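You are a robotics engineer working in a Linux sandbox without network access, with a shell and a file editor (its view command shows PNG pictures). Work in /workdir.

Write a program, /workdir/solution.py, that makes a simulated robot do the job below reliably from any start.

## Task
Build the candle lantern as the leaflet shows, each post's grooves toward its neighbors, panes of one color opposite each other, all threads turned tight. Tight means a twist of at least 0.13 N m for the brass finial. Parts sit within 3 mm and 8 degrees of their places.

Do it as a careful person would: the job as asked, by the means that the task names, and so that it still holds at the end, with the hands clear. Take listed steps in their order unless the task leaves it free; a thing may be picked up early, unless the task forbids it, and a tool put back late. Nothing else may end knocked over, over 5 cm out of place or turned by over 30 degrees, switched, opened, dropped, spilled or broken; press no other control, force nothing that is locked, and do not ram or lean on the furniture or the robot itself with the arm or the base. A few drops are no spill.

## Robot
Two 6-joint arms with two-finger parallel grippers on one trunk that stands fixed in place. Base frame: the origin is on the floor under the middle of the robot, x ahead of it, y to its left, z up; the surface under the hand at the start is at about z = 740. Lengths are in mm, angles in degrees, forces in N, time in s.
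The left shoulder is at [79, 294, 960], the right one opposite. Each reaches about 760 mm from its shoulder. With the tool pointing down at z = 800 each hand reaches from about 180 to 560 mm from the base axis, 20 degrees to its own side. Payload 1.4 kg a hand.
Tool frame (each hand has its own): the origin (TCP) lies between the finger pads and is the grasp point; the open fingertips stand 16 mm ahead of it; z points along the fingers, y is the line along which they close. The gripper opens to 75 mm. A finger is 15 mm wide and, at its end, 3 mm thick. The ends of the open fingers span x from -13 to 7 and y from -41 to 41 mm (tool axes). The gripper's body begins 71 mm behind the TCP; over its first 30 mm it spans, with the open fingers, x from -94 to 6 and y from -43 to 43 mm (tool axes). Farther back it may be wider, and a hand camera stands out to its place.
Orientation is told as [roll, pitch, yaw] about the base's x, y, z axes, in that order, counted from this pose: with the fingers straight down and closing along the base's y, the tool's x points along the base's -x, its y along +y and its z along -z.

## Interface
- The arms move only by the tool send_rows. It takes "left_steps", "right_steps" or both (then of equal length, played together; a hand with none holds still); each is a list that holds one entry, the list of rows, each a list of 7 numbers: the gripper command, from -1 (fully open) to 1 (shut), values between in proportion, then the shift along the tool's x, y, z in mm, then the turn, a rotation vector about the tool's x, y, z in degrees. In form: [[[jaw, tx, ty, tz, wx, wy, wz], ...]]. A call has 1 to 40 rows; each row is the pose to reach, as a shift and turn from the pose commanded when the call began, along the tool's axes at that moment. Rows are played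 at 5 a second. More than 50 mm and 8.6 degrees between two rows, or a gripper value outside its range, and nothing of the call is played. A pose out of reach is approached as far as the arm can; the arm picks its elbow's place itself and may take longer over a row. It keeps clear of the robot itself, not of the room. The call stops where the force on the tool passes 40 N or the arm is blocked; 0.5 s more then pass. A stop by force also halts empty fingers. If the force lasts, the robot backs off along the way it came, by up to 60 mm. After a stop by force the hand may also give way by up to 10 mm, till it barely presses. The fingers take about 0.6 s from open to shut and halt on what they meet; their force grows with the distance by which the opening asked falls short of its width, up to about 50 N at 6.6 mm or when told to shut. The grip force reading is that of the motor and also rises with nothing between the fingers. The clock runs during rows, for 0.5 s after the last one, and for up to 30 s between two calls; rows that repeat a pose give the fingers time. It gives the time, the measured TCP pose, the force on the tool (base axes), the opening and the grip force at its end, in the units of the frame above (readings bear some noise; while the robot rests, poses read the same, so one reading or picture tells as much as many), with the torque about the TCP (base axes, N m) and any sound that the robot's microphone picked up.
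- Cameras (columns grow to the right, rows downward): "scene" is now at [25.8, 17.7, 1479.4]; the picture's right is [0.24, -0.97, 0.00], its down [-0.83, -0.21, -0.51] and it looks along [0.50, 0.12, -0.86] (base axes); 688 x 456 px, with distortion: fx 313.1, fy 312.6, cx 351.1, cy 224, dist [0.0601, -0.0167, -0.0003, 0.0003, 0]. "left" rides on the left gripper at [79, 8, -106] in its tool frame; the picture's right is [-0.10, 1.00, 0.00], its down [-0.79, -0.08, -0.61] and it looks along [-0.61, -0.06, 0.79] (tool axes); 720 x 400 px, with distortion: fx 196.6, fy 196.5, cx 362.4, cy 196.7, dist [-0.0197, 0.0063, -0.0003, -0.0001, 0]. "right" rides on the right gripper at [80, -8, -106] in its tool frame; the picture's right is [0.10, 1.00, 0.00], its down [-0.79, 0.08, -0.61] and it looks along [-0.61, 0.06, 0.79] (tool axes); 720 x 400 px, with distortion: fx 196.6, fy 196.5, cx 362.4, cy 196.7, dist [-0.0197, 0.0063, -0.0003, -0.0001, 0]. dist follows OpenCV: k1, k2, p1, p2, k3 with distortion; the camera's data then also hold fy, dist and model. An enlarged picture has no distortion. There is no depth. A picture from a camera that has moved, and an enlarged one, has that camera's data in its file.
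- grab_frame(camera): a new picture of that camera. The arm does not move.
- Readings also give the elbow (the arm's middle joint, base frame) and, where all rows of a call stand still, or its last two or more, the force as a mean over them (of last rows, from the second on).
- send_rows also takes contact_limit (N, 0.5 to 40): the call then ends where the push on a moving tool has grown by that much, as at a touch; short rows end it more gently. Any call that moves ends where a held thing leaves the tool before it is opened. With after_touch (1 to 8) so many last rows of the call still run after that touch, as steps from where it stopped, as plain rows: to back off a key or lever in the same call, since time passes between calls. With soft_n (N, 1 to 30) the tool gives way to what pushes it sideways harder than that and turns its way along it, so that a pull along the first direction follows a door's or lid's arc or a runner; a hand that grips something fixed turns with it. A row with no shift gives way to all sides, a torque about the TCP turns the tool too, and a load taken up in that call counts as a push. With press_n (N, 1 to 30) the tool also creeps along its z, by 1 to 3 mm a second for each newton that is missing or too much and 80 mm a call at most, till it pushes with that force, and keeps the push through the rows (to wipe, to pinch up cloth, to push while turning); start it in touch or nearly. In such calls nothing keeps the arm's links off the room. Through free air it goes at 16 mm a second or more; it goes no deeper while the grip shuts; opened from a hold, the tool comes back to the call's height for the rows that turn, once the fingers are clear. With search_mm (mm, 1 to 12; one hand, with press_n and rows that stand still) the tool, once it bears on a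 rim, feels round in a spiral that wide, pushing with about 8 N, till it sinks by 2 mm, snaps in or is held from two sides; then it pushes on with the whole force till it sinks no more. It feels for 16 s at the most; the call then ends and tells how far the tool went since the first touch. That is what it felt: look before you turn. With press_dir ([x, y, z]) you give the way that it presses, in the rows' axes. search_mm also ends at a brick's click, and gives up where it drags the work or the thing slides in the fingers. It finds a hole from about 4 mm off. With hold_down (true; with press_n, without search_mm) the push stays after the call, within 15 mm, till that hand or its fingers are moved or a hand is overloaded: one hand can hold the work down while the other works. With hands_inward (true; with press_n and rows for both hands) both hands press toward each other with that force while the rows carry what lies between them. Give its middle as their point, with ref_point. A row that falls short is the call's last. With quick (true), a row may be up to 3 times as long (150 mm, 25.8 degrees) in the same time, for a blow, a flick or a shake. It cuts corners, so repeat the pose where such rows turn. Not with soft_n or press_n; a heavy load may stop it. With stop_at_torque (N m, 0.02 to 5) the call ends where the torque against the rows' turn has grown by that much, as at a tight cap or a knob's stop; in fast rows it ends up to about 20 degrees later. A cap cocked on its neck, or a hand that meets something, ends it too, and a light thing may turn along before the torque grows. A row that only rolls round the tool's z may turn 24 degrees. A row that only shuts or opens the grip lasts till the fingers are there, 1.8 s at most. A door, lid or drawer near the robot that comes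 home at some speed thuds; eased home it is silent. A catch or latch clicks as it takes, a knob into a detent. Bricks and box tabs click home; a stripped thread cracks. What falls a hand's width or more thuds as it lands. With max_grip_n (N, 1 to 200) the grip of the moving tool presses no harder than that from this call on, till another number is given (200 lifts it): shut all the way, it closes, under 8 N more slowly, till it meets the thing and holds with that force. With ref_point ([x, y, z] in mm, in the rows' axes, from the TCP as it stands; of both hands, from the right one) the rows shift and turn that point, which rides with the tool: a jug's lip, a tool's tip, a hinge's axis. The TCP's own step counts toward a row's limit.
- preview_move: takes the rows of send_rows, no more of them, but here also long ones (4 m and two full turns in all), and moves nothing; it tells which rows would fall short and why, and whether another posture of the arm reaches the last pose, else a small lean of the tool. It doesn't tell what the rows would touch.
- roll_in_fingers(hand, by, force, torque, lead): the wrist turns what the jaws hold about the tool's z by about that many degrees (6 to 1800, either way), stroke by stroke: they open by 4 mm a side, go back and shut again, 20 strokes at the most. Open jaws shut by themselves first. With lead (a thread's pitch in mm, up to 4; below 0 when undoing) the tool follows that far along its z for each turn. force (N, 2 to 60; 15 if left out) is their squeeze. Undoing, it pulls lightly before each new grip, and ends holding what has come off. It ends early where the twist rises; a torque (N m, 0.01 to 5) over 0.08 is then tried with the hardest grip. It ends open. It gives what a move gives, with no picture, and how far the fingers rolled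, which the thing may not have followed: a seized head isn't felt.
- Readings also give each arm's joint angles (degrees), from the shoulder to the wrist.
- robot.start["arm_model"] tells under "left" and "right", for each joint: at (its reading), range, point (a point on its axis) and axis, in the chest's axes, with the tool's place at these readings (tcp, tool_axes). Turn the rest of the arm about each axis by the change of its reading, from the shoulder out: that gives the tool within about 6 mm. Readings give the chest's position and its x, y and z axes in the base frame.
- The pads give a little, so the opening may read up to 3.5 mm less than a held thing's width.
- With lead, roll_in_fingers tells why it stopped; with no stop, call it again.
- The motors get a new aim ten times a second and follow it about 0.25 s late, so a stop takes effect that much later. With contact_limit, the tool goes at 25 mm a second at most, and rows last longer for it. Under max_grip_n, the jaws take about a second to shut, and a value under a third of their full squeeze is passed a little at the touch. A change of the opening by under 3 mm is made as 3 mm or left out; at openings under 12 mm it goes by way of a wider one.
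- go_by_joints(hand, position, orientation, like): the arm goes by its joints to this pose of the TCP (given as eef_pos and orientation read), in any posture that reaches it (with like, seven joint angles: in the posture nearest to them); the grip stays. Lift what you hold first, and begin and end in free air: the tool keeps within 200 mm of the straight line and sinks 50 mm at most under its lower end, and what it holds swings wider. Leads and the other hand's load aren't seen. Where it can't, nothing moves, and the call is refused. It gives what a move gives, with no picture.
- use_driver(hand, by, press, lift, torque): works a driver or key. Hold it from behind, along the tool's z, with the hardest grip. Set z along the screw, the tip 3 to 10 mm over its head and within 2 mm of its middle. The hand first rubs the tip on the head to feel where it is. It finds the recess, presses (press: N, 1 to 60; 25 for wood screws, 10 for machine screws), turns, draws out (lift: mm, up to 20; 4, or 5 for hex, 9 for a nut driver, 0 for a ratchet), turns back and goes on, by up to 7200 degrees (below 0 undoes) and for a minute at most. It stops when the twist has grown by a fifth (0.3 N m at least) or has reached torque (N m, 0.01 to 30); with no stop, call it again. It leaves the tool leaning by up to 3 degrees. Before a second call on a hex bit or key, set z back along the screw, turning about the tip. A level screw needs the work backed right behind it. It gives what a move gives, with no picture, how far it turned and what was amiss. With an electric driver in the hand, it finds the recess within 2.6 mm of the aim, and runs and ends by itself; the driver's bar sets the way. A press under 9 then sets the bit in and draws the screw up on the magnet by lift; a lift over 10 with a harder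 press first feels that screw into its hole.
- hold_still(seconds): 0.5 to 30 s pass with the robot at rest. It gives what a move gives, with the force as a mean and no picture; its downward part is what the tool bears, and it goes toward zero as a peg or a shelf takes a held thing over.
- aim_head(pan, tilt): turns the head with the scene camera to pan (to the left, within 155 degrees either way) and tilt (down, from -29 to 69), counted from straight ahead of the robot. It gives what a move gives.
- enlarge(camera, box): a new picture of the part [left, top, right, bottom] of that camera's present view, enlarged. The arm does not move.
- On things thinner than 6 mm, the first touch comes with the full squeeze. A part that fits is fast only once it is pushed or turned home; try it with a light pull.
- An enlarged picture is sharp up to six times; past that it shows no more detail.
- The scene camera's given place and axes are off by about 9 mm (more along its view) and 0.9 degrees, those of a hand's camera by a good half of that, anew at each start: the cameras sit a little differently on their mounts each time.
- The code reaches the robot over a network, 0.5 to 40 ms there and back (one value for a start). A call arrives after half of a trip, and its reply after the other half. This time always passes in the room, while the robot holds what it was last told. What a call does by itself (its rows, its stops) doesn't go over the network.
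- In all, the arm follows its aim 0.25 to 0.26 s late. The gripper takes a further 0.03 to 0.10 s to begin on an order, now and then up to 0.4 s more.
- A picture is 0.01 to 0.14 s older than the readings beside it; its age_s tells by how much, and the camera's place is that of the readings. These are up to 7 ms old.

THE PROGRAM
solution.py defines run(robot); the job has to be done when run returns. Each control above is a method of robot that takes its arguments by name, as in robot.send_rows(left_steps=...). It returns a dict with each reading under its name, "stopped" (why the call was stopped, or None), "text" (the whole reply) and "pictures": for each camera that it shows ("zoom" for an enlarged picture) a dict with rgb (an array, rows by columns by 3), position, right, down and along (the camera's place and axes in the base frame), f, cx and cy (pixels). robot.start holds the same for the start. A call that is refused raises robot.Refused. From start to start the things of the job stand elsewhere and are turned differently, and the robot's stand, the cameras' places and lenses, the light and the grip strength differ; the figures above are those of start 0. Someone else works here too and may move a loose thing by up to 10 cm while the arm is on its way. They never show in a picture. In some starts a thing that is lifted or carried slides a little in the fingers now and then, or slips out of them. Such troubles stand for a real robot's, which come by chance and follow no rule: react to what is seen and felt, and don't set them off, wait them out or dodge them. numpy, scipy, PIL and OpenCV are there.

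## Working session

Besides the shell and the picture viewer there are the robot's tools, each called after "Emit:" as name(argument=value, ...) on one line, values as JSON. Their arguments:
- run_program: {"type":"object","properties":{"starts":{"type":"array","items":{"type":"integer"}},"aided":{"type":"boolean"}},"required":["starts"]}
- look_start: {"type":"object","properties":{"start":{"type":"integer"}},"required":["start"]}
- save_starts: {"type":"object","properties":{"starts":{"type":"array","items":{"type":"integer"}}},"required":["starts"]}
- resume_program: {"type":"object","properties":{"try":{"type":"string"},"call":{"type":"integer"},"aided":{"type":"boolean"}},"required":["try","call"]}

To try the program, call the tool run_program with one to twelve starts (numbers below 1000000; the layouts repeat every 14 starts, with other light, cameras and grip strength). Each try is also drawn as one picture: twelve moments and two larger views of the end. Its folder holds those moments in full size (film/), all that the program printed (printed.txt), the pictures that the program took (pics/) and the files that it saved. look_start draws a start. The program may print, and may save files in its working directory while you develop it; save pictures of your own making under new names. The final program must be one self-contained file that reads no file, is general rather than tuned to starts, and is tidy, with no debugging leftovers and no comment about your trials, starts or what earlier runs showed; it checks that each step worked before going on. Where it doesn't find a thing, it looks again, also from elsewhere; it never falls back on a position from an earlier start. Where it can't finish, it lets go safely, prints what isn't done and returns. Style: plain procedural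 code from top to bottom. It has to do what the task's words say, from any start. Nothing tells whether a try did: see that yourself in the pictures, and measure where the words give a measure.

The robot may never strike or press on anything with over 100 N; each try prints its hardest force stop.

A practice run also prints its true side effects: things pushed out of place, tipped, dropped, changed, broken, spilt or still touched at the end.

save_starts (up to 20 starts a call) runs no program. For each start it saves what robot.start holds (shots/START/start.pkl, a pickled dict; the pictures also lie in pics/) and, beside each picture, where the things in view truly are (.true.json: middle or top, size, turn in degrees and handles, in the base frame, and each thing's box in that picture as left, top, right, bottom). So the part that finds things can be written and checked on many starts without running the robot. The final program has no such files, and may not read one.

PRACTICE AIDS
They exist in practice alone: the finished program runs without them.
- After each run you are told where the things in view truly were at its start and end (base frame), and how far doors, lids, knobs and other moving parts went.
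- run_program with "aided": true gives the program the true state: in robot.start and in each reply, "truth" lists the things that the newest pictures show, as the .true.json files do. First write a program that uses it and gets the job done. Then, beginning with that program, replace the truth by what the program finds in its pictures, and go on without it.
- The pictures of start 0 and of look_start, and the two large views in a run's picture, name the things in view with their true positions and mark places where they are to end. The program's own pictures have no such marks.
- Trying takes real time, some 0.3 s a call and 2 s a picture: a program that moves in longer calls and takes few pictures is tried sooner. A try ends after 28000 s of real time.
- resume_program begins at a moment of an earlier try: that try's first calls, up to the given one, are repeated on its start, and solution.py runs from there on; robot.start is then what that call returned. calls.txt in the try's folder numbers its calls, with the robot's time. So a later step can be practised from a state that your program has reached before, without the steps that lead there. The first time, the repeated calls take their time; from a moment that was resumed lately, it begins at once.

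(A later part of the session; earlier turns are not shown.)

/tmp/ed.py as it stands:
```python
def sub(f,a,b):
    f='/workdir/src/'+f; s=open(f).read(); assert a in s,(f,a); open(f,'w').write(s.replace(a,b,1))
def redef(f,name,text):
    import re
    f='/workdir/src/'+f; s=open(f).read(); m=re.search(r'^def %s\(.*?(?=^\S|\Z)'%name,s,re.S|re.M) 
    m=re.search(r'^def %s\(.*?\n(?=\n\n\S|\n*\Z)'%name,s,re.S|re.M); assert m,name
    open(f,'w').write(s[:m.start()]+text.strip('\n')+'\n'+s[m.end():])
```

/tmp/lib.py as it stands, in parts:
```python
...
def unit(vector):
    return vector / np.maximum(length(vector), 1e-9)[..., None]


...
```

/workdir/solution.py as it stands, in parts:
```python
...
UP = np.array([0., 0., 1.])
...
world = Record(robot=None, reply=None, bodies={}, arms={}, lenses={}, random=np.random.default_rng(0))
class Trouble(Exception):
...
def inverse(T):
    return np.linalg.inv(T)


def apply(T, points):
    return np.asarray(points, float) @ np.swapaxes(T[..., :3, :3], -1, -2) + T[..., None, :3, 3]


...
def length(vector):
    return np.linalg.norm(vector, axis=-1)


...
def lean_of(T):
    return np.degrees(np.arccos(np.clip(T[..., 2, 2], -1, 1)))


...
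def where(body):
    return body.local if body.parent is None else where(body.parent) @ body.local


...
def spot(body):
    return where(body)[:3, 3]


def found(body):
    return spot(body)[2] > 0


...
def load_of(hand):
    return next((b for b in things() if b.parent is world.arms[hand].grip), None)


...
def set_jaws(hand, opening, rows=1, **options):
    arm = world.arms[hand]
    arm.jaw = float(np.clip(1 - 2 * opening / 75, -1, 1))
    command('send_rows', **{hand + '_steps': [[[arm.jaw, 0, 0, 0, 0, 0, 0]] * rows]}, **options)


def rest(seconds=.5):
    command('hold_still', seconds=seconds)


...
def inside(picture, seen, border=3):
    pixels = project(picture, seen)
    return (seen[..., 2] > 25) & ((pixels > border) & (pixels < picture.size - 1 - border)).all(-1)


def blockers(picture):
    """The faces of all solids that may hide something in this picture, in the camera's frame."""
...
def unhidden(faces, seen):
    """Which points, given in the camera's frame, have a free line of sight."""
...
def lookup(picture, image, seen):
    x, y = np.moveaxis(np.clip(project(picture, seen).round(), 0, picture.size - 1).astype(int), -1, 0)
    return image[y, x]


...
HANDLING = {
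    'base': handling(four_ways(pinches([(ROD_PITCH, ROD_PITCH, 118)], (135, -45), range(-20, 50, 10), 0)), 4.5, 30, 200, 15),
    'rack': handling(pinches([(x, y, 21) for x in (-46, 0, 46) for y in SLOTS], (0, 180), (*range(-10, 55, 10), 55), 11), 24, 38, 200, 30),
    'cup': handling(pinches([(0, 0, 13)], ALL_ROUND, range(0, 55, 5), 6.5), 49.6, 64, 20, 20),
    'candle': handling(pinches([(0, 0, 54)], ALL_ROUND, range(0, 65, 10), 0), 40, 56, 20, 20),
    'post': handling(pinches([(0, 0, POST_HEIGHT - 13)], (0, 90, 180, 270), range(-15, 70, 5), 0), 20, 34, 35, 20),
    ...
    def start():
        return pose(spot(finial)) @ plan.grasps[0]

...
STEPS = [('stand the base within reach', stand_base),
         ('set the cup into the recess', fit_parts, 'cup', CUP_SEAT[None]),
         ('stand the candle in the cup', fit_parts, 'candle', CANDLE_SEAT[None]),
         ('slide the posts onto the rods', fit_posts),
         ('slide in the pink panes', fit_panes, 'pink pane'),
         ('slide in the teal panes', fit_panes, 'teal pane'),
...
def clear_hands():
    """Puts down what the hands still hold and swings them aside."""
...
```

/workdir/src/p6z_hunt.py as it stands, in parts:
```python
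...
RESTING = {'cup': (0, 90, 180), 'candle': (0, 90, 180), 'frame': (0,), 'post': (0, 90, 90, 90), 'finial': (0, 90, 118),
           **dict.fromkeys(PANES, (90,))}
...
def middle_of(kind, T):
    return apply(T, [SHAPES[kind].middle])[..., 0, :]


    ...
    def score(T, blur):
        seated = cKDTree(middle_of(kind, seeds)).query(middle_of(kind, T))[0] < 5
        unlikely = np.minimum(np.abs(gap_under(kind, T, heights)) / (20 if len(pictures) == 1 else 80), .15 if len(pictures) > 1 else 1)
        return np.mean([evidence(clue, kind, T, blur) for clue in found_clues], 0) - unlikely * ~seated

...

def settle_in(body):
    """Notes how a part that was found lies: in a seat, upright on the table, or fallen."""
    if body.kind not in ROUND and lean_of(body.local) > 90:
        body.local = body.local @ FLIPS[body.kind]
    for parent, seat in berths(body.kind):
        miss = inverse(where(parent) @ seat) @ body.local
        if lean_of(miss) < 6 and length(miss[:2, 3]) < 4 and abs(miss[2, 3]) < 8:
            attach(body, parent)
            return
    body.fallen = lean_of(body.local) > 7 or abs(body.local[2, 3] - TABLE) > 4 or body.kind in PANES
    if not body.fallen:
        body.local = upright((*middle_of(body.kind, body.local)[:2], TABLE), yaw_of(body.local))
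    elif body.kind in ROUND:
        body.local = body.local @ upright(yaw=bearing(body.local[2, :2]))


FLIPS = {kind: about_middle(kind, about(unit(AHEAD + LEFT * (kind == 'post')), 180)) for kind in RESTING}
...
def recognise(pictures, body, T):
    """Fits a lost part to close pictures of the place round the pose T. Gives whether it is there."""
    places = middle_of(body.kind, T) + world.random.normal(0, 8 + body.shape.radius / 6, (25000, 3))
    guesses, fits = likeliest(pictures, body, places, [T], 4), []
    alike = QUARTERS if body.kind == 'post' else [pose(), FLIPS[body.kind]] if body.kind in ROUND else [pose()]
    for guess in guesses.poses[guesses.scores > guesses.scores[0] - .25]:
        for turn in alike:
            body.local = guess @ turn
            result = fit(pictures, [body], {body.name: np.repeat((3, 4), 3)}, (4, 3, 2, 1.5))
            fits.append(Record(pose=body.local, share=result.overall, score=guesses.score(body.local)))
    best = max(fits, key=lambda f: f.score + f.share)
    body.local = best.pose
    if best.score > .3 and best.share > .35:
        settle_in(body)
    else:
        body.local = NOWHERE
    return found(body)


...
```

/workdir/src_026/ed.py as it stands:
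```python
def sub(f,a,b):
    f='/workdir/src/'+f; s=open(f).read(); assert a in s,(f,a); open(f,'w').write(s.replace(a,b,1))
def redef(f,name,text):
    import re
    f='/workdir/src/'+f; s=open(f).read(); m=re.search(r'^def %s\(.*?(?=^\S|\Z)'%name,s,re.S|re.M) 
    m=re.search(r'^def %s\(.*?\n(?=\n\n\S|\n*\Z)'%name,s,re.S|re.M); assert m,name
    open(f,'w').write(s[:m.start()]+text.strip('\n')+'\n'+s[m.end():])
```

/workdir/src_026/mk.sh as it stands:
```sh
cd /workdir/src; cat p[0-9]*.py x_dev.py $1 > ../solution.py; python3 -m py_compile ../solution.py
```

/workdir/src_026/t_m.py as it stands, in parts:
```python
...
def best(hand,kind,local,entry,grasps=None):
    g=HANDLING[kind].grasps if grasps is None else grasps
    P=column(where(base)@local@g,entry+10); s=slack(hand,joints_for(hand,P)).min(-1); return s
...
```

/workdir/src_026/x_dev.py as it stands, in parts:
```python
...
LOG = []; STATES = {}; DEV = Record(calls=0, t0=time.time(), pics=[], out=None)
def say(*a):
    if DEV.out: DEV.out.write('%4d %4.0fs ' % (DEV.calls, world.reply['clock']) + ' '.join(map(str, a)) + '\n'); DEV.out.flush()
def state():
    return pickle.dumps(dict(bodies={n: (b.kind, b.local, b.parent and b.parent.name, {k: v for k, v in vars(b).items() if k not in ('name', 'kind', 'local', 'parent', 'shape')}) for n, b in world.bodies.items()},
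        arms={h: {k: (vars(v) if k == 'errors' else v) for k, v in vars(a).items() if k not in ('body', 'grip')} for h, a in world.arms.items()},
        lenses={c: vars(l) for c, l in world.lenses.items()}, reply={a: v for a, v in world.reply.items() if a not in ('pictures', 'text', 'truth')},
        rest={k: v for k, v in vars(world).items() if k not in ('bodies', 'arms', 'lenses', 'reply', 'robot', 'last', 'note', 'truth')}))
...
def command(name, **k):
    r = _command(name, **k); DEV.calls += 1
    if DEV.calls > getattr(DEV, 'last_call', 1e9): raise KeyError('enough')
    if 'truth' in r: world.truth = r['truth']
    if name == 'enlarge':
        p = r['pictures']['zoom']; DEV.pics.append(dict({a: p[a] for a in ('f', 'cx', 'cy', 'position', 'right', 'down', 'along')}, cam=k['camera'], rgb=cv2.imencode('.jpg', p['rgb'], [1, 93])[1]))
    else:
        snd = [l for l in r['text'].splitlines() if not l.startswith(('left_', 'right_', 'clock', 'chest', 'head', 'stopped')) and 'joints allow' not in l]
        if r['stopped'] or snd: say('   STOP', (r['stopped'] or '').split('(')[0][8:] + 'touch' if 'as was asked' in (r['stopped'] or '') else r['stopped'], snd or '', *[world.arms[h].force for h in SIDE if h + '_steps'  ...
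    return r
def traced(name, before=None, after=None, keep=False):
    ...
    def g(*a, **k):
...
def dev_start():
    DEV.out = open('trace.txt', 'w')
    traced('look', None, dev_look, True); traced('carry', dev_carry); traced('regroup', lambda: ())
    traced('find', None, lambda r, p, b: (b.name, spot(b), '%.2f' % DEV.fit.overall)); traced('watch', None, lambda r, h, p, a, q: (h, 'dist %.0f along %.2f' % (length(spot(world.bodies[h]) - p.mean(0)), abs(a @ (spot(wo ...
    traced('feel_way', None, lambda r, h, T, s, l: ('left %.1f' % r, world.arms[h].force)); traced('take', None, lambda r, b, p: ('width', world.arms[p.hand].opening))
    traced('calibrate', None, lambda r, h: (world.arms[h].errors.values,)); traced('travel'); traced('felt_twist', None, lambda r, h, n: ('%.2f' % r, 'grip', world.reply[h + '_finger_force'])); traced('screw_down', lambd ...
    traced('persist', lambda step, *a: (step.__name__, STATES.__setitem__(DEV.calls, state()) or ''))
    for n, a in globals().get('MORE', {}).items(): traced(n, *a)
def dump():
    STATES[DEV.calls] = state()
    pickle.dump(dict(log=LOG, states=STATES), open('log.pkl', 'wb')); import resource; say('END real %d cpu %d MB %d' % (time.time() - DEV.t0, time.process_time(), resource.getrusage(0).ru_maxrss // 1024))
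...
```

View /workdir/v/p.png

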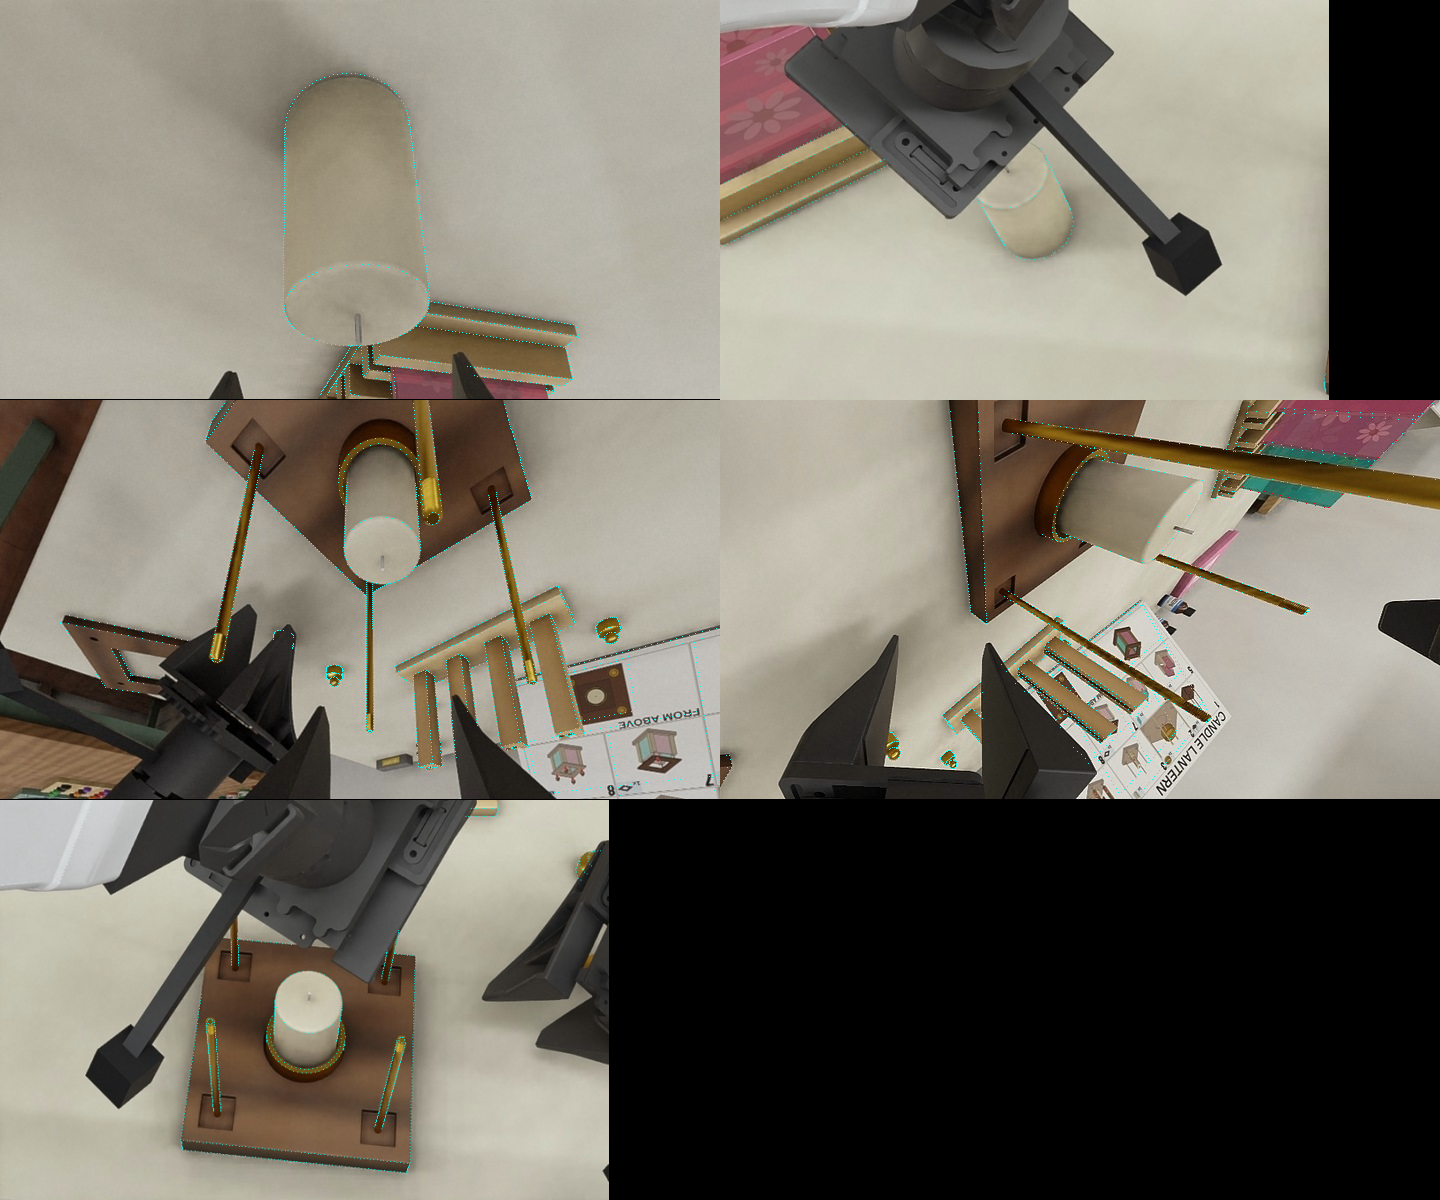

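```bash
cd /workdir/src; python3 - <<'E'
from ed import *
sub('p6z_hunt.py','''def settle_in(body):''','''def wick_shows(pictures, T):
    """How clearly the pictures show a wick on a candle in the pose T."""
    total = 0
    for picture in pictures:
        seen = apply(inverse(where(picture.camera)) @ T, np.arange(70., 76)[:, None] * UP)
        if inside(picture, seen, 9).all() and unhidden(blockers(picture), seen).all():
            across = np.arange(-4, 4.1, .25)[:, None, None] * unit(np.cross(seen[-1] - seen[0], seen[0]))
            light = np.log(lookup(picture, picture.smooth, seen + across).mean((1, 2)) + 8)
            left, right = light[:-14] - light[7:-7], light[14:] - light[7:-7]
            total += np.sqrt(np.maximum(left * right, 0).max()) - .05
    return total


def settle_in(body):''')
sub('p6z_hunt.py','''    body.local = best.pose
    if best.score''','''    body.local = best.pose
    if body.kind == 'candle':
        body.local = max(best.pose, best.pose @ FLIPS['candle'], key=lambda T: wick_shows(pictures, T))
    if best.score''')
sub('x_dev.py',"traced('regroup', lambda: ())","traced('regroup', lambda s: (s and s.name, STATES.__setitem__(DEV.calls, state()) or ''))")
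sub('x_dev.py',"lambda r, h, p, a, q: (h,","lambda r, h, p, a, q=None, ignore=(): (h,")
sub('x_dev.py',"traced('seek_from_above', lambda l, p: ([b.name for b in l],))","traced('seek_from_above', lambda l: ([b.name for b in l],)); hunt_hooks()")
sub('x_dev.py',"def dump():",'''TRUTH = {}
def pack(p): return dict(cam=p.camera.name, f=p.f, cx=p.centre[0], cy=p.centre[1], rgb=cv2.imencode('.jpg', np.clip(p.rgb, 0, 255).astype(np.uint8), [1, 93])[1])
def true_near(body):
    key = {'candle': 'pillar', 'post': 'grooved', 'finial': 'finial'}.get(body.kind, body.kind)
    c = [t for t in getattr(world, 'truth', []) if key in t['name'] and 'holder' not in t['name'] and (key != 'cup' or 'pillar' not in t['name'])]
    m = middle_of(body.kind, where(body)) if found(body) else None
    c = [t for t in c if t['tilt'] > 4] or c if m is None else sorted(c, key=lambda t: length(m - t['centre']))[:1]
    return [(t['centre'], t['yaw'], t['tilt']) for t in c]
def hunt_hooks():
    global recognise, find_lost, likeliest
    r0, f0, l0 = recognise, find_lost, likeliest
    def likeliest(pictures, body, *a):
        DEV.guesses = g = l0(pictures, body, *a)
        say('   likeliest', body.name, len(pictures), g.scores.round(2).tolist(), *[np.append(middle_of(body.kind, T), lean_of(T)).round() for T in g.poses[:3]]); return g
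    def recognise(pictures, body, T):
        e = dict(f='recognise', call=DEV.calls, body=body.name, T=T, state=state(), pics=[pack(p) for p in pictures], truth=getattr(world, 'truth', None)); LOG.append(e)
        r = r0(pictures, body, T); e['after'] = state()
        say('  recognise', body.name, r, *([middle_of(body.kind, where(body)), 'lean %.0f' % lean_of(where(body)), 'fallen' * int(body.fallen), body.parent and body.parent.name, 'score %.2f' % DEV.guesses.score(where(body))] if r else []), 'TRUE', true_near(body)); return r
    def find_lost(picture, lost):
        LOG.append(dict(f='find_lost', call=DEV.calls, lost=[b.name for b in lost], state=state(), pics=[pack(picture)], truth=getattr(world, 'truth', None)))
        say('  find_lost', picture.camera.name, [(b.name, true_near(b)) for b in lost if not found(b)]); f0(picture, lost)
def dump():''')
sub('x_dev.py',"    if 'truth' in r: world.truth = r['truth']","""    if 'truth' in r:
        fresh = r['truth']; world.truth = fresh + [t for t in getattr(world, 'truth', []) if DEV.calls - t.get('call', 0) < 6 and all(t['centre'] != u['centre'] for u in fresh)]
        for t in fresh: t['call'] = DEV.calls""")
E
cat > e_drop.py <<'E'
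# practice: let go of loads at random moments, and run the steps in an order of their own
DROP = Record(at=None, rng=None, chance=.6, limit=1500, count={})
_play = play
def play(hand, joints, **options):
    load = load_of(hand)
    if load and DROP.at is not None and not np.isnan(joints).any():
        n = int((DROP.at - world.reply['clock']) / .2)
        if n < len(joints):
            if n > 0 and _play(hand, joints[:n], **options): return 'stopped'
            DROP.at = None; say('DROP', load.name, spot(load)); set_jaws(hand, HANDLING[load.kind].width + 9, 2); set_jaws(hand, 0, 1); rest(); return 'the held thing left the tool'
    return _play(hand, joints, **options)
_take = take
def take(body, plan):
    DROP.at = None; r = _take(body, plan)
    if body.kind in RESTING and not body.fallen and DROP.count.get(body.name, 0) < DROP.most.get(body.kind, 1) and DROP.rng.uniform() < DROP.chance and body.parent is not None and not world.arms[plan.hand].goal.direct:
        DROP.count[body.name] = DROP.count.get(body.name, 0) + 1; DROP.at = world.reply['clock'] + DROP.rng.uniform(1.5, 8)
    return r
_persist = persist
def persist(step, *a):
    try: _persist(step, *a)
    except Trouble as t: say('GAVE UP', t); clear_hands()
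_regroup = regroup
def regroup(s):
    if time.time() - DEV.t0 > DROP.limit: raise KeyError('time')
    _regroup(s)
_carry = carry
def carry(*a):
    if time.time() - DEV.t0 > DROP.limit: raise KeyError('time')
    _carry(*a)
_begin = begin
def begin(robot):
    _begin(robot); seed = int(abs(sum(robot.start['left_eef_pos']) + 3 * sum(robot.start['right_eef_pos'])) * 10); DROP.rng = np.random.default_rng(seed)
    DROP.most = dict(cup=2, candle=2, frame=1); DROP.chance = .9; S = list(STEPS)
    try:
        with open('/tmp/order_%d' % os.getpid(), 'w'): pass
        import fcntl
        with open('/workdir/order.txt', 'r+') as f:
            fcntl.flock(f, fcntl.LOCK_EX); k = int(f.read() or 0); f.seek(0); f.write('%3d' % (k + 1))
    except OSError: k = seed
    STEPS[1:] = [S[i] for i in [(1, 2, 8, 3), (3, 1, 2), (8, 2, 1), (2, 1, 3), (3, 8), (8, 3)][k % 6]]; say('ORDER', k)
E
echo 0 > ../order.txt; sh mk.sh e_drop.py; python3 -c "import ast;ast.parse(open('/workdir/solution.py').read())"
```

```text
(no output)
```

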